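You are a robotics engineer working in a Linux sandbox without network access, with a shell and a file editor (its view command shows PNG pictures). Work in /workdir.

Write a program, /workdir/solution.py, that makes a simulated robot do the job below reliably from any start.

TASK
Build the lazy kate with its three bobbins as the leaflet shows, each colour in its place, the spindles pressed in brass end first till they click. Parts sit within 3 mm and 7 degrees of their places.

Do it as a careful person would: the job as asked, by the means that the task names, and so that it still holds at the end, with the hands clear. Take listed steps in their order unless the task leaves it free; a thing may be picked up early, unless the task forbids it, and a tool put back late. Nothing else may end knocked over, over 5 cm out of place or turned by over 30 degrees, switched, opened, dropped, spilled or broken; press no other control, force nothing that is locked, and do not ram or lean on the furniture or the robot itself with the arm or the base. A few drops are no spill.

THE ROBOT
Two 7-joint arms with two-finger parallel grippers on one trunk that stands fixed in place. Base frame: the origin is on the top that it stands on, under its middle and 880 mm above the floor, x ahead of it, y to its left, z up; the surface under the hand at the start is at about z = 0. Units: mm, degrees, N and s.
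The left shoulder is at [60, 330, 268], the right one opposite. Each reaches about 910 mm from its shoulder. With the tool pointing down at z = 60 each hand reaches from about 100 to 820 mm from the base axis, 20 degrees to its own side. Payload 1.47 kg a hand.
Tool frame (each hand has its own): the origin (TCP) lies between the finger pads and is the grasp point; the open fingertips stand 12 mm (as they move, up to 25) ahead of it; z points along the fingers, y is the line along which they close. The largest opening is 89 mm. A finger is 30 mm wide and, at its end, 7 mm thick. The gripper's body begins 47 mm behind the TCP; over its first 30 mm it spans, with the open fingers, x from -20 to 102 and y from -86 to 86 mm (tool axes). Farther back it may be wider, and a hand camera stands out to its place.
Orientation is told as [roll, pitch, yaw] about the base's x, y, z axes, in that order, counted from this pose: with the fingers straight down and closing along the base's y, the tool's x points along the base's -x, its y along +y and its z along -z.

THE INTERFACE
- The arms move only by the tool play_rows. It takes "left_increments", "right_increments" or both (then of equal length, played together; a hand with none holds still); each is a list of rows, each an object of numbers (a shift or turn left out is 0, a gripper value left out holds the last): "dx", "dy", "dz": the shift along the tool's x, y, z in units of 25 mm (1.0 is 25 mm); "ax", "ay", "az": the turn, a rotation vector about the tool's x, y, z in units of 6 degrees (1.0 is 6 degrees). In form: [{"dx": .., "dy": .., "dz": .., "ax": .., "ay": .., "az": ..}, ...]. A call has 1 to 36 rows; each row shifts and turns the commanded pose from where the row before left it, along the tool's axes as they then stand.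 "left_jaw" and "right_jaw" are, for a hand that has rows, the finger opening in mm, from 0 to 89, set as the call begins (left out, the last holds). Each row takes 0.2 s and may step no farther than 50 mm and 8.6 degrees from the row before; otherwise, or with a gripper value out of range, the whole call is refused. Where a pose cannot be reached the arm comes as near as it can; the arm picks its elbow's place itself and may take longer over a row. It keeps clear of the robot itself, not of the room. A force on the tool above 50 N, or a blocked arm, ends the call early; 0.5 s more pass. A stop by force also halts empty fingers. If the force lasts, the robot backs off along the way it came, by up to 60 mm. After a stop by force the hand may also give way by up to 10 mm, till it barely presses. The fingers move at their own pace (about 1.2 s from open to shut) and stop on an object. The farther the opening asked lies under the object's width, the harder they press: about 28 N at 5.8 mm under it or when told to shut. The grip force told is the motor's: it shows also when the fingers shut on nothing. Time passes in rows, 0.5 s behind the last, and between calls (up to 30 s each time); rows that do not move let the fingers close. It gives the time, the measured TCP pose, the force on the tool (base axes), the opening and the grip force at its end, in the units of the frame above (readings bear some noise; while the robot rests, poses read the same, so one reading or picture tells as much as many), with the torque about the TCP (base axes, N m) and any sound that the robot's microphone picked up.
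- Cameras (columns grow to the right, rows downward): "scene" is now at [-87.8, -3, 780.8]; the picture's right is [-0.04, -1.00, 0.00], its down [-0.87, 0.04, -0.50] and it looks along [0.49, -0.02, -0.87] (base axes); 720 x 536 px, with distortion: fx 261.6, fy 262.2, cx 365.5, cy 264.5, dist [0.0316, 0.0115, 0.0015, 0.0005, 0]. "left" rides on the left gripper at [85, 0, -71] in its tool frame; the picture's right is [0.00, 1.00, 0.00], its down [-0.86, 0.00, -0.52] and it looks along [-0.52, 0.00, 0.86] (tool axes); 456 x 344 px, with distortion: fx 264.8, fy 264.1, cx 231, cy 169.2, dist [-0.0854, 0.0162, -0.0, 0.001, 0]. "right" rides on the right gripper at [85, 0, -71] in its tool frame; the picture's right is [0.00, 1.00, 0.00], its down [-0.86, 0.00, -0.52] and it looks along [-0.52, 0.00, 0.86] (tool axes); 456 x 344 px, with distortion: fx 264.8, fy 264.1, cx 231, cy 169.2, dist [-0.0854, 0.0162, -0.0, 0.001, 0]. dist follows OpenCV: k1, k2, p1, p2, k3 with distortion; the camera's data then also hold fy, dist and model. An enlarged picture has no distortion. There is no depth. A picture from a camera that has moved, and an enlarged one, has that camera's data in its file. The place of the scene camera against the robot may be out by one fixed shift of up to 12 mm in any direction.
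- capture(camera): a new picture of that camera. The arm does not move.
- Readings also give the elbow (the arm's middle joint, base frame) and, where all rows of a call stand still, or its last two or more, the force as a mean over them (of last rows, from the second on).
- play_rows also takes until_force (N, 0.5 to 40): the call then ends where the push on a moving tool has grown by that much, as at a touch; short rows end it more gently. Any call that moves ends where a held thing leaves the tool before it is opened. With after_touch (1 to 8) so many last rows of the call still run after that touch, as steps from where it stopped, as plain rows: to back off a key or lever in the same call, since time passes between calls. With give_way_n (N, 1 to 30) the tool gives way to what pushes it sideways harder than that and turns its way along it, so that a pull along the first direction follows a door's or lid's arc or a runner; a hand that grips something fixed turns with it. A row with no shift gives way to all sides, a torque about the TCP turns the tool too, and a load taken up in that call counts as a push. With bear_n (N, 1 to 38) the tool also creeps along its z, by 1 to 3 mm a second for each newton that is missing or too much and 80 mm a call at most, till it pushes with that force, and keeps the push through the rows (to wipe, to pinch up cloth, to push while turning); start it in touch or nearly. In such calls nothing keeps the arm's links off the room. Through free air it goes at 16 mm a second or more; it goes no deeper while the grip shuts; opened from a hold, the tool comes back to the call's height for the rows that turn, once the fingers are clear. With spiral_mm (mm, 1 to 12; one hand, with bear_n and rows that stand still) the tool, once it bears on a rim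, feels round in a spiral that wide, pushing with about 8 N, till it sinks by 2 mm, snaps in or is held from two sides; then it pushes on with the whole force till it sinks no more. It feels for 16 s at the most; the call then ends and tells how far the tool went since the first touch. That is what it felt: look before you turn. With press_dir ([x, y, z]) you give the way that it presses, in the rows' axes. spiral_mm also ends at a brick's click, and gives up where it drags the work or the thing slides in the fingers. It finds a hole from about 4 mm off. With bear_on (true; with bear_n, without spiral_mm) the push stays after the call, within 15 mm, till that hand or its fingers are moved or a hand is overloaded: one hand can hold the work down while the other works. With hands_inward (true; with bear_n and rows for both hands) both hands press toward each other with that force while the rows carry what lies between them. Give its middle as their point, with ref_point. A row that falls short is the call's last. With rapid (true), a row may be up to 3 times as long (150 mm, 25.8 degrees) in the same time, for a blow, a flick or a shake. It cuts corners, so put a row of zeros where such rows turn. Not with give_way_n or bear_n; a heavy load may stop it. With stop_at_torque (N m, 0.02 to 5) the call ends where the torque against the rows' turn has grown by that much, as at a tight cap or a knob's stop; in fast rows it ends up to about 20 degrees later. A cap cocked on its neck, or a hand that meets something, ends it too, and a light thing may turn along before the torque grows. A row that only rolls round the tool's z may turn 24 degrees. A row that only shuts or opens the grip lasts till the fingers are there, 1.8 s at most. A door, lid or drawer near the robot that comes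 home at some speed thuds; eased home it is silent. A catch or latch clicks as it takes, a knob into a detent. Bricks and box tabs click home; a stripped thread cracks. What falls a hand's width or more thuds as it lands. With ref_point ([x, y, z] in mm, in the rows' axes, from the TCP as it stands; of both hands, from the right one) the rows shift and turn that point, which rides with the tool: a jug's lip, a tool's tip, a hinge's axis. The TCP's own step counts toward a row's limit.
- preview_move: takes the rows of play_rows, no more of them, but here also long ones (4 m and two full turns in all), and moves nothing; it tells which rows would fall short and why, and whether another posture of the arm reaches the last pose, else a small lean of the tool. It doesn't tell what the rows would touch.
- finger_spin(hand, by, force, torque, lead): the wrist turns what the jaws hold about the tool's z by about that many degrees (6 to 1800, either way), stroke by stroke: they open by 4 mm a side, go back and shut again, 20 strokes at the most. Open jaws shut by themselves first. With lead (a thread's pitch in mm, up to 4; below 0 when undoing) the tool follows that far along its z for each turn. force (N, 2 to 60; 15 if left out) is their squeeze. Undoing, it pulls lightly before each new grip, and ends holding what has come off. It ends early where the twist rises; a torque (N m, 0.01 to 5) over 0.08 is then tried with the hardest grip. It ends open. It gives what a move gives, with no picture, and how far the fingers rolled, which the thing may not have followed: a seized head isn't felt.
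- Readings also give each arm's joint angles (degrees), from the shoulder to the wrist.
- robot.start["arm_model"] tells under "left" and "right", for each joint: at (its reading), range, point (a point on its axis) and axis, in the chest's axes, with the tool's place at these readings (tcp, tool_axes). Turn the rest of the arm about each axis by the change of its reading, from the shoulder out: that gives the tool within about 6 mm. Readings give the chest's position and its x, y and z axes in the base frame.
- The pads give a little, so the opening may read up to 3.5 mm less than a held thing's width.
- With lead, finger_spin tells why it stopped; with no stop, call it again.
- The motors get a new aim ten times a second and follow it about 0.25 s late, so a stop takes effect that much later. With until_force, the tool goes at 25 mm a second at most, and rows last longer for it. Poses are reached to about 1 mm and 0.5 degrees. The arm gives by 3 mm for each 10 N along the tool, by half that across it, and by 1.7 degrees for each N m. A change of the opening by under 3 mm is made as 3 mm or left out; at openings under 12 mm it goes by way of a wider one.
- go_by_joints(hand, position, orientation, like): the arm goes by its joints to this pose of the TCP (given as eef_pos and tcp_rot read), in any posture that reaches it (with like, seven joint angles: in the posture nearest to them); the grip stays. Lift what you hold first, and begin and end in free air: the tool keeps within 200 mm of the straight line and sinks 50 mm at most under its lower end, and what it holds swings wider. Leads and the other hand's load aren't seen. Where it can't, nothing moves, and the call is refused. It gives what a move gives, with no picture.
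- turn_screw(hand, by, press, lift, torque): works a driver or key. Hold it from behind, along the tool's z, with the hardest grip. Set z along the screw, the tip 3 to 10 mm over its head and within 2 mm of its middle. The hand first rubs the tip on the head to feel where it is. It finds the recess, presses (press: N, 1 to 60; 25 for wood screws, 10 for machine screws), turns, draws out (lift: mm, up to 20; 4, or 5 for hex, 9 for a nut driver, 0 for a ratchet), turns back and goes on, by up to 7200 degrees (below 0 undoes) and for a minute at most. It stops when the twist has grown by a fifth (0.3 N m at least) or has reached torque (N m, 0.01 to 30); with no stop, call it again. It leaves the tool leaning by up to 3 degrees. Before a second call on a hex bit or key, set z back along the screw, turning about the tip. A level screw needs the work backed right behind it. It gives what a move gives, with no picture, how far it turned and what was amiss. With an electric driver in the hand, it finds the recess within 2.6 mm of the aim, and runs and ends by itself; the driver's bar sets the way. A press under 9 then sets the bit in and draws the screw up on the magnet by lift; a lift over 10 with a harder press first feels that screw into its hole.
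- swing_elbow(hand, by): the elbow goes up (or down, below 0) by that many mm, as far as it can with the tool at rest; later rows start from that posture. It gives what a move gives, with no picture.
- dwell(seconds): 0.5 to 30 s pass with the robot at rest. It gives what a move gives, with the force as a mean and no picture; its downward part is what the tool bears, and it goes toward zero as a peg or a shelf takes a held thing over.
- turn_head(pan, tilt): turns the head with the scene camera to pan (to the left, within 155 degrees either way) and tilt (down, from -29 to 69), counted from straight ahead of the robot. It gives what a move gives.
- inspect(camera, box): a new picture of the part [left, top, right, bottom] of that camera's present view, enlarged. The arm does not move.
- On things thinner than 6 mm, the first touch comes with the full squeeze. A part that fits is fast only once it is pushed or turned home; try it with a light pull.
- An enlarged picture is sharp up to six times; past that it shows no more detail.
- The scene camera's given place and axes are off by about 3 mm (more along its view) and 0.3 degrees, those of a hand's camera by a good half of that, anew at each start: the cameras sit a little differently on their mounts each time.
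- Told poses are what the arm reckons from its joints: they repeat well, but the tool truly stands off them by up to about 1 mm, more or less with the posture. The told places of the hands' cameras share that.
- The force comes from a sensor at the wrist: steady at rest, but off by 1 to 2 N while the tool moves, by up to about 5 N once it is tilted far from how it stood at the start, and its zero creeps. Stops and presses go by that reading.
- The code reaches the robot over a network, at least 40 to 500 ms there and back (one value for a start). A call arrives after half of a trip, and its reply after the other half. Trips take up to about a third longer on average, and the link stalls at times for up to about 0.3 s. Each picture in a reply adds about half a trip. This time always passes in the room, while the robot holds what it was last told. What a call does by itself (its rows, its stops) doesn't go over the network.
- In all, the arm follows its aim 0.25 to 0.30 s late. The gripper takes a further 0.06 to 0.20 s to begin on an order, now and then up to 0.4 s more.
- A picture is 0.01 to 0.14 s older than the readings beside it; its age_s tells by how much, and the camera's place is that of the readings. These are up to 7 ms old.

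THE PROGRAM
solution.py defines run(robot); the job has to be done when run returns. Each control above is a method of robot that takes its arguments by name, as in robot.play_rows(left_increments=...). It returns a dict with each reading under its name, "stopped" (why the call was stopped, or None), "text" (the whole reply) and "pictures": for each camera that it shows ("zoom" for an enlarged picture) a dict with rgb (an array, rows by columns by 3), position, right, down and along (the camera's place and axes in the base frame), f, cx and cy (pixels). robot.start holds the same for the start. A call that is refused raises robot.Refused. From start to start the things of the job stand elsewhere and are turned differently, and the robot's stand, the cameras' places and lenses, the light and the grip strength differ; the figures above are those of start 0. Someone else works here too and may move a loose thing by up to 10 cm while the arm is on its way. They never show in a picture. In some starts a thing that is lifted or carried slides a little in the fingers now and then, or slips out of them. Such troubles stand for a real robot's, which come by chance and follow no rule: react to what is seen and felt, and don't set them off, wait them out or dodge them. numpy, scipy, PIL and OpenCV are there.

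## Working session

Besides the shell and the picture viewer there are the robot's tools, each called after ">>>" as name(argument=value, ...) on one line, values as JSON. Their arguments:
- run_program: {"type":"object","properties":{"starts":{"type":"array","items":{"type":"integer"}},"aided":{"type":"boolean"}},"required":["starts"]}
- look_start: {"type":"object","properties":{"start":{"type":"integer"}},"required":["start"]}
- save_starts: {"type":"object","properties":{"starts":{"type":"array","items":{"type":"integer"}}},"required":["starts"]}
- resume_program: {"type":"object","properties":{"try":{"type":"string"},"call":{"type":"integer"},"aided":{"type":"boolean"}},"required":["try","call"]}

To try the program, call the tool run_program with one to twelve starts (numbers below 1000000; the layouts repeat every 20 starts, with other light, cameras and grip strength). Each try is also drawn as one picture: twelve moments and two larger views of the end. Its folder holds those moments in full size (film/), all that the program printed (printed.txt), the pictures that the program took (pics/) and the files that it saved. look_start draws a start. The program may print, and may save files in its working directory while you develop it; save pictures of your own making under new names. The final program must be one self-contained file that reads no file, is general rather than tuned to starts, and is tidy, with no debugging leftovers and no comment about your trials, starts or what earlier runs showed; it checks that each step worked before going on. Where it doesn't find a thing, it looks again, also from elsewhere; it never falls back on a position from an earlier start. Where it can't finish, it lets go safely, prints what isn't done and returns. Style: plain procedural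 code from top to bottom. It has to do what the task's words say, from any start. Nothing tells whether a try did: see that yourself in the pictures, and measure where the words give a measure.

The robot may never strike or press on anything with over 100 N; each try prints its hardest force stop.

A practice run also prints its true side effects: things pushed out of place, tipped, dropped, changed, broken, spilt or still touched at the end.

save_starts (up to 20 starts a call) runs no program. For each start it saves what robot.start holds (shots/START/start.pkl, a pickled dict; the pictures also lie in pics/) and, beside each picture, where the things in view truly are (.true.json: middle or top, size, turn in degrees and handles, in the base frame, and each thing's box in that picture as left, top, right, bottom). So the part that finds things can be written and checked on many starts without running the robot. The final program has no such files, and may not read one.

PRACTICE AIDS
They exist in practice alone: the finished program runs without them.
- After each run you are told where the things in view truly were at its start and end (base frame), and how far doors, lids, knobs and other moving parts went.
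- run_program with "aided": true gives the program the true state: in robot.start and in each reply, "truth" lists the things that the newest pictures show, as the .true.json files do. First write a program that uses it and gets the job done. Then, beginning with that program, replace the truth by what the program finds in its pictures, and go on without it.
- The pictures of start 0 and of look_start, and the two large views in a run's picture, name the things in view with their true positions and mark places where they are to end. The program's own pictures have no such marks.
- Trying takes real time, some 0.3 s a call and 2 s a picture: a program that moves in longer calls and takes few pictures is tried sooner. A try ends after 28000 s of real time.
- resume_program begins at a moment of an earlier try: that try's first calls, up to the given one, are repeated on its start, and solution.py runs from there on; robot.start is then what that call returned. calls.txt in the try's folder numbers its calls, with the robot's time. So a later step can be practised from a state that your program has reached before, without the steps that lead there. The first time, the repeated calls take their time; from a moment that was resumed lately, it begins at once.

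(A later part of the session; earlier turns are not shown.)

```bash
cd /workdir && ls && ls dev && wc -l dev/p[1-5].py && cat mk.sh && cat dev/p1.py dev/p2.py
```

```text
bak
dev
dump.py
dump.txt
m1.png
m2.png
mk.sh
mont.py
pics
runs
shots
solution.py
start0
col.py
drop.py
e1.py
e2.py
e3.py
e4.py
e5.py
e6.py
e7.py
e8.py
e9.py
ed.py
geo.py
hook.py
lg.sh
lib0.py
p1.py
p2.py
p3.py
p4.py
p5.py
res.py
rl.py
slog.py
t1.py
t2.py
t3.py
t4.py
t5.py
t6.py
t7.py
t8.py
tl.py
u1.py
u10.py
u11.py
u12.py
u13.py
u14.py
u15.py
u2.py
u3.py
u4.py
u5.py
u6.py
u7.py
u8.py
u9.py
x1.py
  170 dev/p1.py
  190 dev/p2.py
  313 dev/p3.py
  245 dev/p4.py
  684 dev/p5.py
 1602 total
#!/bin/bash
cat "$@" > /workdir/solution.py
"""Builds the lazy kate with its three bobbins as the leaflet shows.

The head camera finds the fixtures, the loose parts and the leaflet's colour order.
The hand cameras fit each part's edges before it is taken, while it is held and after
it is put on. Units are mm, degrees and N; a pose is a pair (position, rotation).
"""
import cv2
import numpy as np
from scipy.spatial.transform import Rotation

EYE = np.eye(3)
UP = EYE[2]
NOISE = np.random.default_rng(0).normal(size=(12, 900, 6))
STATE = {}


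# ---------------------------------------------------------------- poses

def turn(axis, degrees):
    return Rotation.from_rotvec(np.multiply(axis, degrees), degrees=True).as_matrix()


def unit(v):
    return v / (np.linalg.norm(v, axis=-1, keepdims=True) + 1e-9)


def compose(a, b):
    return a[0] + a[1] @ b[0], a[1] @ b[1]


def invert(a):
    return -a[1].T @ a[0], a[1].T


def apply(pose, points):
    return pose[0] + np.asarray(points, float) @ pose[1].T


def raised(pose, by):
    return pose[0] + UP * by, pose[1]


def swung(pose, pivot, rotation):
    return pivot + rotation @ (pose[0] - pivot), rotation @ pose[1]


def angle(a, b):
    return np.degrees(np.arccos(np.clip(unit(a) @ unit(b), -1, 1)))


def turn_onto(a, b):
    """The least rotation that takes the direction a to b."""
    return turn(unit(np.cross(a, b)), angle(a, b))


def grid(*axes):
    return np.stack(np.meshgrid(*axes, indexing="ij"), -1).reshape(-1, len(axes)).astype(float)


def span(low, high, step):
    return np.linspace(low, high, int(np.ceil(abs(high - low) / step)) + 1)


# ---------------------------------------------------------------- shapes
# A shape lies about its middle with z up as it is built in. It holds its edges
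# (points with tangents), points on its skin, and what tells inside from outside.

def circle(radius, middle, u=EYE[0], v=EYE[1]):
    a = np.linspace(0, 2 * np.pi, int(12 + 1.3 * radius), endpoint=False)[:, None]
    return np.hstack([middle + radius * (np.cos(a) * u + np.sin(a) * v), np.cos(a) * v - np.sin(a) * u])


def line(a, b, step=4):
    a, b = np.array(a, float), np.array(b, float)
    count = max(int(np.linalg.norm(b - a) / step), 3)
    points = a + (b - a) * (np.arange(count)[:, None] + 0.5) / count
    return np.hstack([points, np.tile(unit(b - a), (count, 1))])


def frame_lines(x, y, z, corner=0, step=4, at=(0, 0, 0)):
    sides = [line([s * x, corner - y, z], [s * x, y - corner, z], step) for s in (-1, 1)]
    sides += [line([corner - x, s * y, z], [x - corner, s * y, z], step) for s in (-1, 1)]
    return np.vstack(sides) + np.r_[at, 0, 0, 0]


def block_skin(low, high, step):
    points = grid(*[span(a, b, step) for a, b in zip(low, high)])
    return points[((points == low) | (points == high)).any(1)]


def lathe(outline, rims, walls=(), bulge=()):
    """A turned part: its outline (r, z), the corners that show as rims, its straight walls, its rounded part."""
    outline = np.array(outline, float)
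    section = np.zeros((1700, 400), np.uint8)
    cv2.fillPoly(section, [np.round(outline * 10 + (0, 850)).astype(np.int32)], 1)
    skin = []
    for a, b in zip(outline, np.roll(outline, -1, 0)):
        for r, z in np.linspace(a, b, int(np.linalg.norm(b - a) / 4) + 1, endpoint=False):
            skin += [(r * np.cos(t), r * np.sin(t), z) for t in span(0, 2 * np.pi, 4 / (r + 1))[1:]]
    return dict(edges=np.vstack([circle(r, UP * z) for r, z in rims]), skin=np.array(skin), walls=walls,
                bulge=np.array([point[:3] for r, z in bulge for point in circle(r, UP * z)]),
                section=cv2.erode(section, np.ones((7, 7), np.uint8)), half=outline[:, 1].max(), step=4)


def block(x, y, low, high, edges, step=4):
    skin = block_skin([-x, -y, low], [x, y, high], step)
    return dict(edges=np.vstack(edges), skin=skin, walls=(), bulge=(), box=([-x, -y, low], [x, y, high]),
                half=-low, step=step)


def make_shapes():
    pad = [(5.8, -4), (15.9, -4), (15.9, 4), (5.8, 4), (4.4, 2.6), (4.4, -2.6)]
    pulley = [(5.8, -8), (28, -8), (28, -4), (24, 0), (28, 4), (28, 8), (12.6, 8), (11.2, 6.6), (11.2, 3),
              (4.4, 3), (4.4, -6.6)]
    disc = [(12.6, -5.5), (28, -5.5), (28, 2.5), (25, 5.5), (4.4, 5.5), (4.4, 0.9), (5.8, -0.5), (11.2, -0.5),
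            (11.2, -4.1)]
    core = [(5.8, -40), (10.9, -40), (10.9, 40), (5.8, 40), (4.4, 38.6), (4.4, -38.6)]
    knob = [(0, -13.5), (8.2, -13.5), (8.2, -8.2), (11.9, -3.7), (12.1, 2), (12, 5.3), (9.4, 10.5), (4.6, 13.5), (0, 13.5)]
    spindle = [(0, -78), (4, -78), (4, 50), (3, 50), (3, 76.5), (1.5, 78), (0, 78)]
    shapes = dict(
        pad=lathe(pad, pad[:4], [(15.9, -4, 4)]),
        pulley=lathe(pulley, pulley[:3] + pulley[4:7] + pulley[8:10], [(28, -8, -4), (28, 4, 8)]),
        disc=lathe(disc, disc[:5] + disc[6:8], [(28, -5.5, 2.5)]),
        core=lathe(core, core, [(10.9, -40, 40)]),
        knob=lathe(knob, [(8.2, -13.5), (3.3, -13.4)], [(8.2, -13.5, -8.2)], knob[2:-1]),
        spindle=lathe(spindle, [(4, -78), (4, -58), (4, 50), (3, 76.5)], [(4, -78, 50), (3, 50, 76.5)]),
        bar=block(12, 105, -5, 5, [frame_lines(12, 105, z, 5) for z in (-5, 5)]
                  + [circle(3.5, [0, y, z]) for y in (-85, 0, 85) for z in (-5, 5)]),
        post=block(7, 10, -58.5, 31.5, [frame_lines(7, 10, z, 0, 2) for z in (-58.5, 31.5)]
                   + [line([x, y, -58], [x, y, 31]) for x in (-7, 7) for y in (-10, 10)]
                   + [circle(r, UP * 45, EYE[1], UP) for r in (9.7, 13.5)]),
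        base=block(62.7, 125, -13, 13, [frame_lines(62.7, 125, 13, 12, 10), frame_lines(7.2, 10.2, 13, 0, 2, MORTISE)]
                   + [circle(4.3, hole + UP * 13) for hole in HOLES], 6),
        rack=block(15, 97.5, -10, 10, [frame_lines(15, 97.5, z, 4, 5) for z in (-10, 10)]),
        board=block(149, 439, -6, 6, [frame_lines(149, 439, 6, 0, 14)], 30),
        leaflet=block(148.5, 210, -0.5, 0.5, [frame_lines(148.5, 210, 0.5, 0, 8)], 10))
    shapes["post"]["skin"] = np.vstack([shapes["post"]["skin"], circle(13.5, UP * 45, EYE[1], UP)[:, :3]])
    for shape in shapes.values():
        shape["size"] = np.linalg.norm(shape["skin"], axis=1).max()
    return shapes


HOLES = np.array([[20, 85, 0], [20, 0, 0], [20, -85, 0]])  # in the base, from left to right
MORTISE = np.array([-43.2, 0, 0])
SHAPES = make_shapes()


def is_inside(shape, points):
    if "box" in shape:
        return ((points > np.add(shape["box"][0], 0.3)) & (points < np.add(shape["box"][1], -0.3))).all(-1)
    column = np.clip(np.hypot(points[..., 0], points[..., 1]) * 10, 0, 399).astype(int)
    return shape["section"][np.clip(points[..., 2] * 10 + 850, 0, 1699).astype(int), column] > 0


def seen_edges(shape, eye):
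    """The shape's edges and outlines that show from the point eye (in its own frame)."""
    edges = [shape["edges"]]
    for radius, low, high in shape["walls"]:
        side = np.arccos(min(radius / (np.hypot(*eye[:2]) + 1e-6), 1))
        for a in np.arctan2(eye[1], eye[0]) + np.array([-side, side]):
            x, y = radius * np.cos(a), radius * np.sin(a)
            edges.append(line([x, y, low], [x, y, high], 3))
    if len(shape["bulge"]):
        u, rays = unit(np.cross(eye, [0.31, 0.95, 0.02])), shape["bulge"] - eye
        flat = np.c_[rays @ u, rays @ np.cross(unit(eye), u)] / (rays @ unit(eye))[:, None]
        corners = shape["bulge"][cv2.convexHull(np.float32(1000 * flat), returnPoints=False).ravel()]
        edges += [line(a, b) for a, b in zip(corners, np.roll(corners, -1, 0))]
    edges = np.vstack(edges)
    rays = edges[:, None, :3] + unit(eye - edges[:, :3])[:, None] * np.geomspace(0.6, 90, 40)[:, None]
    return edges[~is_inside(shape, rays).any(1)]


# ---------------------------------------------------------------- pictures
# Colours as log red/green, log blue/green and log brightness, against the board's grey.

COLOURS = dict(
    board=[(0, 0, 0.1), (0, 0, -0.4)],
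    table=[(-0.38, -0.08, 0.22), (-0.22, -0.06, 0.45), (-0.44, -0.09, -0.1)],
    cream=[(0.08, -0.16, 0.5), (0.08, -0.17, 0.1)],
    paper=[(0.02, -0.05, 0.45)],
    wood=[(0.23, -0.33, 0.2), (0.27, -0.42, -0.1)],
    walnut=[(0.37, -0.33, -0.3), (0.27, -0.2, -0.15), (0.35, -0.3, -0.8)],
    orange=[(0.5, -0.52, 0.2), (0.62, -0.7, -0.2)],
    brass=[(0.3, -0.85, -0.1)],
    purple=[(0.35, 0.48, 0), (0.4, 0.5, -0.5), (0.2, 0.3, 0.2)],
    teal=[(-0.58, -0.02, -0.05), (-0.85, -0.04, -0.5), (-0.42, 0, -0.2)],
    black=[(0, 0, -1.3)])
SWATCHES = np.array([c for tones in COLOURS.values() for c in tones], np.float32)
SWATCH_NAMES = np.array([name for name, tones in COLOURS.items() for _ in tones])


def log_colour(rgb):
    r, g, b = cv2.split(np.log(rgb.astype(np.float32) + 8))
    return cv2.merge([r - g, b - g, (r + g + b) / 3])


def make_view(picture, pose, camera):
    """A picture with its camera, and maps of how clearly an edge runs in which direction."""
    lens = np.array([[picture["f"], 0, picture["cx"] - 0.5], [0, picture["f"], picture["cy"] - 0.5], [0, 0, 1]])
    image = cv2.GaussianBlur(picture["rgb"].astype(np.float32), (0, 0), 1)
    weighted = log_colour(image + 12) * np.float32([1.5, 1.5, 1])
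    gx, gy = cv2.Sobel(weighted, -1, 1, 0, scale=1 / 8), cv2.Sobel(weighted, -1, 0, 1, scale=1 / 8)
    xx, yy, xy = (gx * gx).sum(2), (gy * gy).sum(2), (gx * gy).sum(2)
    level = cv2.dilate(xx + yy, np.ones((5, 5), np.uint8)) + 6 * np.median(xx + yy) + 0.006 ** 2
    return dict(camera=camera, told=pose, lens=lens, colour=log_colour(image),
                edges={0: cv2.merge([(xx - yy) / level, 2 * xy / level])})


def camera_pose(view):
    position, axes = compose(view["told"], STATE["mount_error"][view["camera"]])
    return position + STATE["bias"][view["camera"]], axes


def project(view, points):
    position, axes = invert(camera_pose(view))
    u, v, depth = cv2.split(cv2.transform(np.float32(points).reshape(1, -1, 3), view["lens"] @ np.c_[axes, position]))
    depth = np.maximum(depth, 1)
    return cv2.merge([u / depth, v / depth]).reshape(*np.shape(points)[:-1], 2)


def on_level(view, pixels, z):
    """Where the rays of these pixels meet the height z."""
    position, axes = camera_pose(view)
    rays = np.c_[pixels, np.ones(len(pixels))] @ np.linalg.inv(view["lens"]).T @ axes.T
    return position + rays * ((z - position[2]) / np.minimum(rays[:, 2], -1e-3))[:, None]


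def pixels_per_mm(view, point):
    return view["lens"][0, 0] / np.linalg.norm(point - camera_pose(view)[0])


def sample(image, pixels):
    return cv2.remap(image, np.float32(pixels), None, cv2.INTER_LINEAR)


def in_picture(view, pixels):
    height, width = view["colour"].shape[:2]
    u, v = pixels[..., 0], pixels[..., 1]
    return (u > 1) & (v > 1) & (u < width - 2) & (v < height - 5)


def set_grey(view):
    """Takes the grey of the board, which fills most of the room before the robot, as the camera's neutral colour."""
    pixels = grid(*[range(0, size, 4) for size in view["colour"].shape[1::-1]])
    colour = view["colour"][pixels[:, 1].astype(int), pixels[:, 0].astype(int)]
    near = (abs(on_level(view, pixels, 0)[:, :2] - (330, 0)) < (170, 450)).all(1) & (colour[:, 2] > 3.8)
    STATE["grey"][view["camera"]] = np.median(colour[near & (abs(colour[:, :2] - (-0.04, 0)) < 0.2).all(1)], 0)


def scale_of(view):
    """A picture's pixels per mm on the table."""
    return pixels_per_mm(view, on_level(view, np.array([view["colour"].shape[1::-1]]) / 2, 0)[0])


def lighting(view, colour):
    """How sun and shade tint the bare board around each pixel."""
    step = int(8 * scale_of(view)) + 1
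    coarse = colour[::step, ::step]
    ground = on_level(view, grid(*map(range, coarse.shape[:2]))[:, ::-1] * step, BOARD_TOP)
    bare = (abs(STATE["floor"][cells_of(ground)] - BOARD_TOP) < 1).reshape(coarse.shape[:2])
    bare &= (abs(coarse) < (0.25, 0.3, 1)).all(-1)
    tint = np.zeros_like(coarse)
    for row, column in np.ndindex(bare.shape):
        near = np.s_[max(row - 5, 0):row + 6, max(column - 5, 0):column + 6]
        if bare[near].sum() > 25:
            tint[row, column] = np.median(coarse[near][bare[near]], 0)
    return cv2.resize(tint, colour.shape[1::-1])


def colour_mask(view, *names):
    if "swatch" not in view:
        colour = (view["colour"] - STATE["grey"][view["camera"]]).astype(np.float32)
        colour -= lighting(view, colour)
        weights = np.float32([1, 1, 0.08])
        view["swatch"] = np.argmin([((colour - s) ** 2) @ weights for s in SWATCHES], 0)
    return np.isin(SWATCH_NAMES, names)[view["swatch"]].astype(np.float32)


def silhouettes(view, things, grow=2):
    mask = np.zeros(view["colour"].shape[:2], np.uint8)
    for thing in things:
        pixels = project(view, apply(thing["pose"], SHAPES[thing["kind"]]["skin"]))
        hull = cv2.convexHull(np.clip(pixels, -3000, 3000).round().astype(np.int32))
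        cv2.fillPoly(mask, [hull], 1)
        cv2.polylines(mask, [hull], True, 1, 1 + int(2 * grow * pixels_per_mm(view, thing["pose"][0])))
    return mask > 0


# ---------------------------------------------------------------- fitting shapes to pictures

USUAL_EDGES = {kind: len(seen_edges(shape, np.array([250, 150, 500]))) for kind, shape in SHAPES.items()}


def template(view, kind, pose):
    """The points of a shape's visible edges, with the direction that each has in the picture."""
    edges = seen_edges(SHAPES[kind], apply(invert(pose), camera_pose(view)[0]))
    pixels = project(view, apply(pose, edges[:, :3]))
    along = project(view, apply(pose, edges[:, :3] + 0.1 * edges[:, 3:])) - pixels
    double = 2 * np.arctan2(along[:, 1], along[:, 0])
    return edges[:, :3], -np.float32(np.c_[np.cos(double), np.sin(double)]), in_picture(view, pixels)


def edge_score(view, points, directions, blur):
    """How well each column of points lies on edges of these directions, from -1 to 1."""
    level = int(np.clip(np.log2(max(blur * pixels_per_mm(view, points[0, 0]), 0.5)) + 1, 0, 5))
    if level not in view["edges"]:
        sigma = 2.0 ** (level - 1)
        view["edges"][level] = cv2.GaussianBlur(view["edges"][0], (0, 0), sigma) * np.hypot(1, sigma / 1.3)
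    seen = sample(view["edges"][level], project(view, points))
    return (directions[:, 0] @ seen[..., 0] + directions[:, 1] @ seen[..., 1]) / len(points)


def placed_points(positions, rotations, points):
    """Each point (rows) under each pose (columns)."""
    poses = np.dstack([np.broadcast_to(rotations, (len(positions), 3, 3)), positions]).reshape(-1, 4)
    return (np.float32(np.c_[points, np.ones(len(points))]) @ np.float32(poses.T)).reshape(len(points), -1, 3)


def fit(views, kind, pose, spread, axes=EYE, resting=False, stiffness=0.0, pivot=None):
    """The pose near this one that lies best on the pictures' edges, and its score.

    spread is how far it may be off along and about the given axes, which run through its
    middle or the pivot. A resting thing takes its height from what it lies on.
    """
    shape, spread = SHAPES[kind], np.array(spread, float)
    free = spread > 0
    count = (120, 120, 150, 300, 500, 700, 900)[free.sum()]
    mean, root, best = np.zeros(6), np.diag(spread), pose
    for noise in NOISE:
        trials = mean + noise[:count] @ root.T
        trials[0] = mean
        turns = Rotation.from_rotvec(trials[:, 3:] @ axes.T, degrees=True).as_matrix()
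        positions, rotations = swung(pose, pose[0] if pivot is None else pivot, turns)
        positions += trials[:, :3] @ axes.T
        if resting:
            positions[:, 2] = resting_height(kind, positions, rotations, not spread[3:5].any())
        best = positions[0], rotations[0]
        scatter = (positions + rotations @ shape["skin"][0]).std(0).max()
        if scatter < 0.04:
            break
        score = -stiffness * (trials[:, free] ** 2 / spread[free] ** 2).sum(1)
        for view in views:
            points, directions, shown = template(view, kind, best)
            if shown.sum() > 10:
                points = placed_points(positions, rotations, points[shown])
                score = score + edge_score(view, points, directions[shown], max(0.4 * scatter, 0.12)) / len(views)
        elite = trials[np.argsort(score)[-count // 12:]]
        mean = elite.mean(0)
        values, vectors = np.linalg.eigh(1.3 * np.cov(elite.T) + 0.06 * root @ root.T)
        root = vectors * np.sqrt(np.maximum(values, 0))
    return best, np.mean([match(view, kind, best) for view in views])


def match(view, kind, pose):
    """How well a shape lies on a picture's edges; a pose that explains more of them counts for more."""
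    points, directions, shown = template(view, kind, pose)
    if shown.sum() <= 10:
        return 0.0
    score = edge_score(view, apply(pose, points[shown])[:, None], directions[shown], 0.25)[0]
    return score * min(shown.sum() / USUAL_EDGES[kind], 1.3) ** 0.45
```

```bash
cd /workdir && cat dev/p3.py
```

```text
# ---------------------------------------------------------------- the room as a map of heights
# A thing is a dict with its kind, colour and pose.

CELL = 2
CORNER = (-100, -900)
CELLS = (500, 900)
BOARD_TOP = 12


def all_things():
    """Everything known that stands on the board or the table."""
    return [thing for kind, thing in STATE["fixtures"].items() if kind != "board"] + STATE["built"] + STATE["loose"]


def cells_of(points):
    return tuple(np.clip((points[..., i] - CORNER[i]) / CELL + 0.5, 0, CELLS[i] - 1).astype(np.int32) for i in (0, 1))


def spread_out(heights, by):
    disc = cv2.getStructuringElement(cv2.MORPH_ELLIPSE, (2 * int(abs(by) / CELL) + 1,) * 2)
    return cv2.dilate(heights, disc) if by > 0 else cv2.erode(heights, disc)


def height_map(things):
    heights = np.zeros(CELLS, np.float32)
    for thing in things:
        points = apply(thing["pose"], SHAPES[thing["kind"]]["skin"])
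        layer, outline = np.zeros(CELLS, np.float32), np.zeros(CELLS, np.uint8)
        index = cells_of(points)
        np.maximum.at(layer, index, points[:, 2])
        cv2.fillPoly(outline, [cv2.convexHull(np.c_[index[1], index[0]].astype(np.int32))], 1)
        size = int(SHAPES[thing["kind"]]["step"] / CELL) + 3 | 1
        heights = np.maximum(heights, cv2.dilate(layer, np.ones((size, size), np.uint8)) * outline)
    return heights


def lay_floor():
    """The heights that loose parts can lie on, and where they can't lie: far from the board."""
    tops = [thing for kind, thing in STATE["fixtures"].items() if kind != "leaflet"]
    STATE["floor"] = spread_out(height_map(tops), -2)
    STATE["foreign"] = cv2.distanceTransform(np.uint8(STATE["floor"] == 0), cv2.DIST_L2, 3) * CELL > 140


def resting_height(kind, positions, rotations, level):
    """How high a shape's middle lies in each pose: borne by its middle if level, else by any of its skin."""
    skin = SHAPES[kind]["skin"]
    points = placed_points(positions * 0, rotations, skin[::len(skin) // 160 * 2 + 1])
    return (STATE["floor"][cells_of(np.float32(positions) + points * (0.3 if level else 1))] - points[..., 2]).max(0)


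def edging(view):
    """The board's wooden edging in a picture."""
    band = np.zeros(view["colour"].shape[:2], np.uint8)
    if "board" in STATE["fixtures"]:
        pose = STATE["fixtures"]["board"]["pose"]
        for points in (apply(pose, SHAPES["board"]["edges"][:, :3] - UP * depth) for depth in (0, 9)):
            outline = cv2.convexHull(np.clip(project(view, points), -3000, 3000).astype(np.int32))
            cv2.polylines(band, [outline], True, 1, int(14 * pixels_per_mm(view, pose[0])) + 1)
    return band > 0


def map_clutter(views):
    """How high unknown things may stand on each spot: up to where the ground shows behind them."""
    spots = np.c_[grid(range(CELLS[0]), range(CELLS[1])) * CELL + CORNER, STATE["floor"].ravel()]
    heights = np.full(len(spots), np.inf)
    for view in views:
        strange = (colour_mask(view, "board", "table") == 0) & ~silhouettes(view, all_things(), 3) & ~edging(view)
        strange = cv2.morphologyEx(np.float32(strange), cv2.MORPH_OPEN, np.ones((3, 3)))
        strange = cv2.morphologyEx(strange, cv2.MORPH_CLOSE, np.ones((7, 7)))
        index = np.flatnonzero(in_picture(view, project(view, spots)))
        own, rise = np.full(len(spots), np.inf), 0
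        while len(index) and rise < 150:
            own[index] = rise
            u, v = np.clip(project(view, spots[index] + UP * rise), 0, np.array(strange.shape[::-1]) - 1).astype(int).T
            index, rise = index[strange[v, u] > 0], rise + 5
        heights = np.minimum(heights, own)
    heights = np.where(np.isfinite(heights) & (heights > 10), spots[:, 2] + heights - 5, 0)
    STATE["clutter"] = heights.reshape(CELLS).astype(np.float32)


# ---------------------------------------------------------------- finding things

def attitudes(tilts, headings, spins=(0,)):
    """Rotations that lean a shape by each tilt toward each heading."""
    return [turn(UP, heading) @ turn(EYE[1], tilt) @ turn(UP, spin)
            for tilt in tilts for heading in headings for spin in spins]


def around(step, end=360):
    return range(0, end, step)


SQUARE = attitudes([0], range(-15, 16, 3))
FLAT = attitudes([0], [0]) + attitudes([22], around(45))
STEEP = attitudes([45], around(30)) + attitudes([68, 90], around(20))
OVERTURNED = attitudes([135, 158], around(30)) + attitudes([112], around(20))
# For each kind: its colours (None: its own), its usual and its rarer ways of lying, the step of
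# the search, and how far its middle may be from the nearest spot of its colour.
LOOKS = dict(
    base=(["walnut"], SQUARE, [], 6, 0),
    board=(["board"], SQUARE, [], 12, 0),
    rack=(["wood"], SQUARE, [], 5, 6),
    leaflet=(["paper", "board", "cream"], attitudes([-61], range(-15, 16, 3)), [], 8, 30),
    spindle=(["brass", "wood", "orange"], attitudes([90], around(3)), attitudes([75, 105], around(3)), 3, 3),
    pad=(["cream", "paper"], FLAT, STEEP, 2.5, 6),
    pulley=(None, FLAT + attitudes([180], [0]), STEEP + OVERTURNED, 3, 6),
    core=(None, FLAT[:1] + attitudes([90], around(8, 180)), attitudes([45, 70], around(10)), 3, 3),
    disc=(None, FLAT + attitudes([180], [0]), STEEP + OVERTURNED, 3, 6),
    bar=(["walnut"], attitudes([0], around(3, 180)), attitudes([10, 25], around(4), [90]), 4, 5),
    knob=(["wood"], FLAT[:1] + attitudes([90], around(20)), attitudes([180], [0]), 2.5, 0),
    post=(["wood"], attitudes([90], around(6), (0, 90)),
          attitudes([0], around(20, 180)) + attitudes([72, 108], around(8)), 4, 3))


def colour_points(kind):
    """Points of a shape that show its colour."""
    skin = SHAPES[kind]["skin"]
    skin = skin[skin[:, 2] < dict(spindle=-59, post=31).get(kind, np.inf)]
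    middle = skin.mean(0)
    return middle + 0.85 * (skin[::len(skin) // 80 * 2 + 1] - middle)


def colour_share(mask, view, points):
    pixels = project(view, points)
    return sample(mask, pixels).sum(0) / np.maximum(in_picture(view, pixels).sum(0), 0.6 * len(points))


def quality(view, thing):
    """How well a thing shows in a picture where it is believed to be, from 0 to about 1."""
    if thing.get("racked"):
        return match(view, thing["kind"], thing["pose"])
    mask = colour_mask(view, *(LOOKS[thing["kind"]][0] or [thing["colour"]]))
    share = colour_share(mask, view, apply(thing["pose"], colour_points(thing["kind"]))[:, None])[0]
    if thing["kind"] == "spindle":
        shaft = apply(thing["pose"], grid([0], [0], span(-50, 75, 3)))[:, None]
        share = min(share, 1 - colour_share(mask, view, shaft)[0])
    return match(view, thing["kind"], thing["pose"]) * min(1, 0.2 + share / 0.7)


def rough_guesses(view, kind, colour, known, rotations, area=None):
    """Tries the kind in each rotation on every unexplained spot of its colour; the best come first."""
    names, _, _, step, reach = LOOKS[kind]
    mask = colour_mask(view, *(names or [colour]))
    scale = scale_of(view)
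    spots = mask * ~silhouettes(view, known, 1) * ~(edging(view) & (names is not None))
    spots = cv2.morphologyEx(spots, cv2.MORPH_OPEN, np.ones((int(3 * scale) + 1,) * 2))
    spots = cv2.dilate(spots, np.ones((int(2 * reach * scale) + 1,) * 2))
    pixels = grid(*[np.arange(0, size, step * scale) for size in mask.shape[::-1]])
    pixels = pixels[spots[pixels[:, 1].astype(int), pixels[:, 0].astype(int)] > 0]
    ground = on_level(view, pixels, 130 if kind == "leaflet" else 20)[:, :2]
    if area is None:
        inside = ~STATE["foreign"][cells_of(ground)]
    else:
        inside = ((ground > area[0]) & (ground < area[1])).all(1)
    pixels, patches = pixels[inside], (ground[inside] // (30 * step)) @ (1000, 1)
    tinted, guesses = colour_points(kind), []
    for patch in np.unique(patches):
        seeds = pixels[patches == patch]
        for rotation in rotations:
            anchor, level = rotation @ tinted.mean(0), tilt_of(kind, rotation) < 0.5
            positions = on_level(view, seeds, 20) - anchor
            for _ in range(2):
                positions[:, 2] = resting_height(kind, positions, rotation, level)
                positions = on_level(view, seeds, positions[:, 2] + anchor[2]) - anchor
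            share = colour_share(mask, view, placed_points(positions, rotation, tinted))
            if share.max() < 0.35:
                continue
            keep = np.argsort(-share)[:np.clip((share > share.max() - 0.25).sum(), 1, 300)]
            points, directions, shown = template(view, kind, (positions[keep[0]], rotation))
            if shown.sum() > 10:
                points = placed_points(positions[keep], rotation, points)
                score = edge_score(view, points, directions, 0.6 * step) * np.minimum(1, 0.2 + share[keep] / 0.7)
                guesses.append((score.max(), (positions[keep[score.argmax()]], rotation)))
    return sorted(guesses, key=lambda guess: -guess[0])


def levelled(kind, rotation):
    """The nearest way in which a thing would stand or lie on a flat top."""
    if "box" in SHAPES[kind]:
        axis = rotation[:, abs(rotation[2]).argmax()]
    else:
        axis = rotation[:, 2] if abs(rotation[2, 2]) > 0.7 else unit(UP - rotation[2, 2] * rotation[:, 2])
    return turn_onto(axis * np.sign(axis[2]), UP) @ rotation


def tilt_of(kind, rotation):
    """By how much a thing leans from that."""
    return np.degrees(Rotation.from_matrix(levelled(kind, rotation) @ rotation.T).magnitude())


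def settle(view, thing, slack):
    """A thing fitted on what it lies on: as on a flat top or, if that fits clearly better, leaning."""
    kind, pose = thing["kind"], thing["pose"]
    size, options = SHAPES[kind]["size"], []
    swing = 0 if abs(pose[1][2, 2]) > 0.9999 and "box" not in SHAPES[kind] else 60 * slack / size
    if tilt_of(kind, pose[1]) < 0.5:
        pose, _ = fit([view], kind, pose, [slack, slack, 0, 0, 0, swing], resting=True)
        options.append(dict(thing, pose=pose, quality=quality(view, dict(thing, pose=pose))))
    if not options or 0.15 < options[0]["quality"] < 0.6 and kind != "knob":
        lean = min(300 / size, 8)
        pose, _ = fit([view], kind, pose, [slack, slack, 0, lean, lean, swing], resting=True)
        if tilt_of(kind, pose[1]) > 0.8 * lean:
            options.append(dict(thing, pose=pose, quality=quality(view, dict(thing, pose=pose)) - 0.06))
        elif not options:
            return settle(view, dict(thing, pose=(pose[0], levelled(kind, pose[1]))), slack)
    best = max(options, key=lambda option: option["quality"])
    return dict(best, quality=best["quality"] - 0.05 * (best["pose"][1][2, 2] < -0.5))


def candidates(view, kind, colour, known, count, rare=False):
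    """The best guesses for so many things of a kind, each fitted."""
    tried = []
    for score, pose in rough_guesses(view, kind, colour, known, LOOKS[kind][2 if rare else 1]):
        near = [other for other in tried if np.linalg.norm(other[0] - pose[0]) < 25]
        shown = in_picture(view, project(view, apply(pose, SHAPES[kind]["skin"]))).mean()
        if score > 0.12 and shown > 0.6 and len(near) < 3 and len(tried) < 3 + 3 * count:
            tried.append(pose)
    return [settle(view, dict(kind=kind, colour=colour, pose=pose), 0.7 * LOOKS[kind][3]) for pose in tried]


def overlap(a, b):
    """Whether two things would take up the same room."""
    if np.linalg.norm(a["pose"][0] - b["pose"][0]) > SHAPES[a["kind"]]["size"] + SHAPES[b["kind"]]["size"]:
        return False
    return any(is_inside(SHAPES[one["kind"]], apply(compose(invert(one["pose"]), other["pose"]),
                                                    0.8 * SHAPES[other["kind"]]["skin"])).mean() > 0.1
               for one, other in ((a, b), (b, a)))


def is_free(thing, others):
    """Whether a part could be there: not on foreign ground nor in one of the others, though a spindle may lie across them."""
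    others = [other for other in others if (other["kind"] == "spindle") == (thing["kind"] == "spindle")]
    return not STATE["foreign"][cells_of(thing["pose"][0])] and not any(overlap(thing, other) for other in others)


def missing_parts():
    """The (kind, colour) pairs of the parts that are neither built in nor known to lie somewhere."""
    missing = list(STATE["parts"])
    for thing in STATE["built"] + STATE["loose"]:
        missing.remove((thing["kind"], thing["colour"]))
    return missing


def find_parts(views):
    """Adds to the loose parts those of the missing ones that the pictures show."""
    for rare, least in ((False, 0.45), (False, 0.3), (True, 0.3)):
        found, missing = [], missing_parts()
        for kind, colour in sorted(set(missing), key=str):
            alike = ["leaflet"] + dict(bar=[] if rare else ["base"]).get(kind, ["rack"])
            known = STATE["built"] + STATE["loose"] + STATE["mistaken"] + [STATE["fixtures"][name] for name in alike]
            for view in views:
                found += candidates(view, kind, colour, known, missing.count((kind, colour)), rare)
        for thing in sorted(found, key=lambda one: -one["quality"]):
            if thing["quality"] > least and (thing["kind"], thing["colour"]) in missing_parts():
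                if is_free(thing, all_things() + STATE["mistaken"]):
                    STATE["loose"].append(thing)


def find_racked(views):
    """Adds those of the missing spindles, and the post, that stand in the rack."""
    rack = STATE["fixtures"]["rack"]["pose"]
    for kind in ("post", "spindle"):
        slots = apply(rack, [[0, y, SHAPES[kind]["half"] - 6] for y in span(-90, 90, 1.5)])
        scores = np.zeros((len(views), len(slots)))
        for row, view in zip(scores, views):
            for part in np.array_split(np.arange(len(slots)), 6):
                points, directions, _ = template(view, kind, (slots[part].mean(0), rack[1]))
                row[part] = edge_score(view, placed_points(slots[part], rack[1], points), directions, 1)
        for _ in range(missing_parts().count((kind, None))):
            for thing in STATE["loose"] + STATE["mistaken"]:
                scores[:, np.linalg.norm(slots - thing["pose"][0], axis=1) < 36] = -1
            view, slot = np.unravel_index(scores.argmax(), scores.shape)
            pose, score = fit([views[view]], kind, (slots[slot], rack[1]), [0.7, 1, 0, 0.5, 0, 0], rack[1], stiffness=0.005)
            if score > 0.25:
                STATE["loose"].append(dict(kind=kind, colour=None, pose=pose, quality=score, racked=True))


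def find_fixtures(view):
    """Finds the base, the board under it, the rack and the leaflet behind them; tells whether all are there."""
    fixtures = STATE["fixtures"] = {}
    STATE["floor"] = np.full(CELLS, BOARD_TOP, np.float32)
    area = np.array([[70, -720], [640, 720]])
    for kind in ("base", "board", "rack", "leaflet"):
        step, found = LOOKS[kind][3], []
        if kind == "board":
            base = fixtures["base"]["pose"]
            guesses = [(apply(base, [x, 0, -19]), base[1]) for x in (60, 75, 90)]
        else:
            guesses = [pose for _, pose in rough_guesses(view, kind, None, all_things(), LOOKS[kind][1], area)[:4]]
        for pose in guesses:
            spread = np.array([step, step, 0, 0, 0, 1.5])
            pose, _ = fit([view], kind, pose, spread, resting=kind == "leaflet")
            pose, _ = fit([view], kind, pose, spread / 4, resting=kind == "leaflet")
            found.append(dict(kind=kind, colour=None, pose=pose))
        fixtures[kind] = max(found, key=lambda thing: quality(view, thing), default=None)
        if not found or quality(view, fixtures[kind]) < 0.15:
            return False
        if kind == "rack":
            lay_floor()
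            area = fixtures["board"]["pose"][0][:2] + np.array([[170, -450], [350, 450]])
    return True


def colour_order(view):
    """The bobbins' colours from left to right in the leaflet's picture of the finished kate."""
    panel = grid(span(-140, -72, 1), span(-45, 85, 1), [0.5])
    pixels = project(view, apply(STATE["fixtures"]["leaflet"]["pose"], panel))[None]
    weights = {colour: sample(colour_mask(view, colour), pixels)[0] for colour in ("teal", "orange", "purple")}
    if min(weight.sum() for weight in weights.values()) < 15:
        return None
    return sorted(weights, key=lambda colour: -np.median(panel[weights[colour] > 0.5, 1]))
```

```bash
cd /workdir && cat dev/p4.py
```

```text
# ---------------------------------------------------------------- the robot

SIDES = dict(left=1, right=-1)
OTHER = dict(left="right", right="left")
FINGERS_DOWN = np.diag([-1.0, 1, -1])
PARKING = dict(left=([330, 400, 340], [47, -44, -37, 128, -25, 90, -161]),
               right=([330, -400, 340], [55, -45, -50, 128, -33, 90, -161]))


class Mishap(Exception):
    """A step didn't work; the text tells what was seen or felt."""


def ask(control, **arguments):
    reply = getattr(STATE["robot"], control)(**arguments)
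    if "left_eef_pos" in reply:
        STATE["reading"] = reply
    STATE["heard"] += "".join(row for row in reply["text"].splitlines() if row.startswith("heard"))
    return reply


def reading(hand, name):
    return np.array(STATE["reading"][f"{hand}_{name}"], float)


def tool_rotation(roll, pitch, yaw):
    return Rotation.from_euler("xyz", [roll, pitch, yaw], degrees=True).as_matrix() @ FINGERS_DOWN


def tool_pose(hand):
    return reading(hand, "eef_pos") + STATE["bias"][hand], tool_rotation(*reading(hand, "tcp_rot"))


def picture_pose(picture):
    axes = np.array([picture["right"], picture["down"], picture["along"]]).T
    return np.array(picture["position"], float), Rotation.from_matrix(axes).as_matrix()


def note_camera(camera):
    """Notes a camera's lens, and its place on its hand or in the room."""
    picture = ask("capture", camera=camera)["pictures"][camera]
    pose = picture_pose(picture)
    STATE["cameras"][camera] = dict(
        f=picture["f"], middle=np.array([picture["cx"], picture["cy"]]), size=np.array(picture["rgb"].shape[1::-1]),
        pose=compose(invert(tool_pose(camera)), pose) if camera in SIDES else pose)


def look(camera, points=None, margin=0):
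    """A view of these points with a margin around them, or of all that the camera sees."""
    data = STATE["cameras"][camera]
    low, high = np.zeros(2), data["size"]
    if points is not None:
        seen = apply(invert(compose(tool_pose(camera), data["pose"]) if camera in SIDES else data["pose"]), points)
        depth = np.maximum(seen[:, 2:], 40)
        pixels, border = data["middle"] + data["f"] * seen[:, :2] / depth, data["f"] * margin / depth
        low, high = np.clip((pixels - border).min(0), 0, high), np.clip((pixels + border).max(0), 0, high)
        size = data["size"] * max(((high - low) / data["size"]).max(), 0.17)
        low = np.clip((low + high - size) / 2, 0, data["size"] - size)
        high = low + size
    picture = ask("inspect", camera=camera, box=[int(round(value)) for value in (*low, *high)])["pictures"]["zoom"]
    return make_view(picture, picture_pose(picture), camera)


def lean_and_yaw(hand, rotation):
    """A tool's lean from upright, as a rotation vector, and its yaw within what the wrist can turn."""
    lean = unit(np.cross(UP, -rotation[:, 2])) * angle(UP, -rotation[:, 2])
    level = turn(lean, -1) @ rotation @ FINGERS_DOWN
    middle = 135 * SIDES[hand]
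    return lean, middle + (np.degrees(np.arctan2(level[1, 0], level[0, 0])) - middle + 180) % 360 - 180


def way(hand, start, goal, step):
    """Poses that lead from start to goal, easing in and out, with the longest step as given; gently up and down."""
    (lean, yaw), (end_lean, end_yaw) = lean_and_yaw(hand, start[1]), lean_and_yaw(hand, goal[1])
    turning = np.linalg.norm(end_lean - lean) + abs(end_yaw - yaw)
    length = np.linalg.norm(goal[0] - start[0])
    if np.linalg.norm((goal[0] - start[0])[:2]) < 0.3 * length:
        step *= 0.55
    count = int(max(1.4 * length / step, turning / 8.3)) + 1
    return [(start[0] + (goal[0] - start[0]) * (t - 0.4 * np.sin(2 * np.pi * t) / (2 * np.pi)),
             turn(lean + (end_lean - lean) * t, 1) @ tool_rotation(0, 0, yaw + (end_yaw - yaw) * t))
            for t in np.arange(1, count + 1) / count]


def rows_along(start, poses):
    steps = [compose(invert(a), b) for a, b in zip([start] + poses, poses)]
    values = [np.r_[shift / 25, Rotation.from_matrix(twist).as_rotvec(degrees=True) / 6] for shift, twist in steps]
    return [dict(zip(("dx", "dy", "dz", "ax", "ay", "az"), row.tolist())) for row in values]


def follow(hand, poses, opening=None, **options):
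    """Plays the poses; tells whether the hand went through them without being stopped."""
    if opening is not None:
        options[f"{hand}_jaw"] = float(opening)
    for first in range(0, len(poses), 36):
        part = poses[first:first + 36]
        stopped = ask("play_rows", **{f"{hand}_increments": rows_along(STATE["aim"][hand], part)}, **options)["stopped"]
        STATE["aim"][hand] = tool_pose(hand) if stopped else part[-1]
        held = STATE["held"][hand]
        if held and ("left the tool" in (stopped or "") or reading(hand, "width") < held["width"] - 6):
            STATE["held"][hand], STATE["aim"][hand] = None, tool_pose(hand)
            raise Mishap(f"the {held['kind']} slipped out of the fingers")
        if stopped:
            return False
    return True


def move(hand, *poses, opening=None, step=45, tolerance=3.5):
    """Moves through free air by way of these poses, and makes up for what is left of the way."""
    STATE["parked"][hand] = False
    for _ in range(4):
        corners = [STATE["aim"][hand], *poses]
        if not follow(hand, [pose for a, b in zip(corners, poses) for pose in way(hand, a, b, step)], opening):
            raise Mishap(f"the {hand} hand was stopped on its way")
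        shift, twist = compose(invert(poses[-1]), tool_pose(hand))
        if max(np.linalg.norm(shift), 100 * Rotation.from_matrix(twist).magnitude()) < tolerance:
            return
        STATE["aim"][hand], poses = tool_pose(hand), poses[-1:]
    raise Mishap(f"the {hand} hand didn't reach its place")


def line_up(hand, goal, points, tolerance):
    """Moves to the goal, and edges on till these points of the tool stand right over their places."""
    move(hand, goal, step=25)
    for _ in range(4):
        misses = (apply(goal, points) - apply(tool_pose(hand), points)) * (1, 1, 0)
        if np.linalg.norm(misses, axis=1).max() < tolerance:
            return
        position, rotation = STATE["aim"][hand]
        yaw = Rotation.from_matrix(goal[1] @ tool_pose(hand)[1].T).as_rotvec(degrees=True)[2] * (len(points) > 1)
        follow(hand, [(position + 0.6 * misses.mean(0), turn(UP, 0.6 * yaw) @ rotation)])


def feel_to(hand, goal, force):
    """Goes slowly and straight to the goal, or till it touches something; tells how much of the way is left."""
    start = STATE["aim"][hand]
    count = int(np.linalg.norm(goal[0] - start[0]) / 5) + 1
    follow(hand, [(position, goal[1]) for position in np.linspace(start[0], goal[0], count + 1)[1:]], until_force=force)
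    return (goal[0] - tool_pose(hand)[0]) @ unit(goal[0] - start[0])


def ease_down(hand, depth):
    """Lowers what the hand holds; where it meets a chamfer, the hand pushes slowly and gives way sideways."""
    end, rest = STATE["aim"][hand][0][2] - depth, reading(hand, "contact_force")[2]
    for step, most, force in [(4, depth, 6), (1.4, 9, 24)] * 3 + [(4, depth, 6)]:
        start = STATE["aim"][hand]
        left = start[0][2] - end
        if left < 3.5:
            return
        free = follow(hand, [raised(start, -by) for by in span(0, min(left, most), step)[1:]],
                      until_force=force, give_way_n=2.5)
        STATE["aim"][hand] = tool_pose(hand)
        if force > 6 and (not free or reading(hand, "contact_force")[2] - rest > 14):
            return


def set_fingers(hand, opening):
    follow(hand, [STATE["aim"][hand]], np.clip(opening, 0, 89))


def let_go(hand):
    STATE["held"][hand] = None
    set_fingers(hand, reading(hand, "width") + 12)


def in_reach(hand, *poses):
    corners = [STATE["aim"][hand], *poses]
    path = [pose for a, b in zip(corners, poses) for pose in way(hand, a, b, 200)[::-4][::-1]]
    return "fall short" not in ask("preview_move", **{f"{hand}_increments": rows_along(corners[0], path)})["text"]


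# ---------------------------------------------------------------- keeping clear

def fingertips(opening):
    """How far the fingertips stand ahead of the TCP at this opening."""
    return np.sqrt(55 ** 2 - (opening / 2 - 8.9) ** 2) - 30


def gripper_points(opening, width):
    """Points on a gripper and its wrist, with the room that the fingers sweep from this opening to that width."""
    tip, knuckle = fingertips(opening), 53 + 0.38 * opening
    outline = np.array([(width / 2 + 4, fingertips(width)), (opening / 2 + 7, tip), (opening / 2 + 15, tip - 13),
                        (opening / 2 + 15, tip - 42), (knuckle, tip - 64), (knuckle, -85), (52, -120)])
    profile = np.vstack([np.linspace(a, b, 6) for a, b in zip(outline, outline[1:])])
    fingers = [(x, side * y, z) for x in span(-15, 15, 5) for side in (-1, 1) for y, z in profile]
    blocks = [((-20, -52, -110), (27, 52, -47), 6), ((-55, -13, -118), (-29, 13, -76), 8),
              ((27, -20, -110), (70, 20, -75), 10), ((70, -24, -85), (102, 24, -50), 8),
              ((-42, -42, -300), (42, 42, -120), 14)]
    return np.vstack([fingers] + [block_skin(*sizes) for sizes in blocks])


def hand_points(hand):
    """The gripper and what it holds, in the tool's frame."""
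    held = STATE["held"][hand]
    if not held:
        return gripper_points(reading(hand, "width"), 0)
    return np.vstack([gripper_points(held["width"], held["width"]), apply(held["grip"], SHAPES[held["kind"]]["skin"])])


def known_heights(without=None):
    return np.maximum(STATE["floor"], height_map([thing for thing in all_things() if thing is not without]))


def lifts(points, poses, *height_maps):
    """For each map, how far each pose has to be raised for these points of the tool to clear it."""
    placed = placed_points(np.array([pose[0] for pose in poses]), np.array([pose[1] for pose in poses]), points)
    index = cells_of(placed)
    return [(heights[index] - placed[..., 2]).max(0) for heights in height_maps]


def route(hand, goal):
    """Corners of a way up, across above everything, and down to the goal."""
    start = STATE["aim"][hand]
    heights = spread_out(np.maximum(np.maximum(known_heights(), STATE["clutter"]), 85), 14)
    across = [(position * (1, 1, 0), rotation) for position, rotation in [start] + way(hand, start, goal, 12)]
    height = lifts(hand_points(hand), across, heights)[0].max() + 15
    return [raised(pose, height - pose[0][2]) for pose in (start, goal) if pose[0][2] < height] + [goal]


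def travel(hand, goal, opening=None):
    """Goes along that way; the last of it feelingly, if something unknown may stand there."""
    corners = route(hand, goal)
    doubt = lifts(hand_points(hand), [goal], spread_out(STATE["clutter"], 6))[0][0]
    if doubt <= 0 or len(corners) < 2:
        return move(hand, *corners, opening=opening)
    move(hand, *corners[:-1], opening=opening)
    if feel_to(hand, goal, 5) > 6:
        raise Mishap(f"the {hand} hand touched something on its way down")


def park(hand):
    """Takes an empty hand up and aside, into a posture from which it reaches well."""
    if STATE["parked"][hand]:
        return
    position, joints = PARKING[hand]
    if STATE["aim"][hand][0][2] < 290:
        move(hand, raised(STATE["aim"][hand], 295 - STATE["aim"][hand][0][2]), tolerance=np.inf)
    try:
        ask("go_by_joints", hand=hand, position=position, orientation=[0, 0, 0], like=joints)
        STATE["aim"][hand] = tool_pose(hand)
    except STATE["robot"].Refused:
        move(hand, (np.array(position, float), FINGERS_DOWN), tolerance=np.inf)
    STATE["parked"][hand] = True
```

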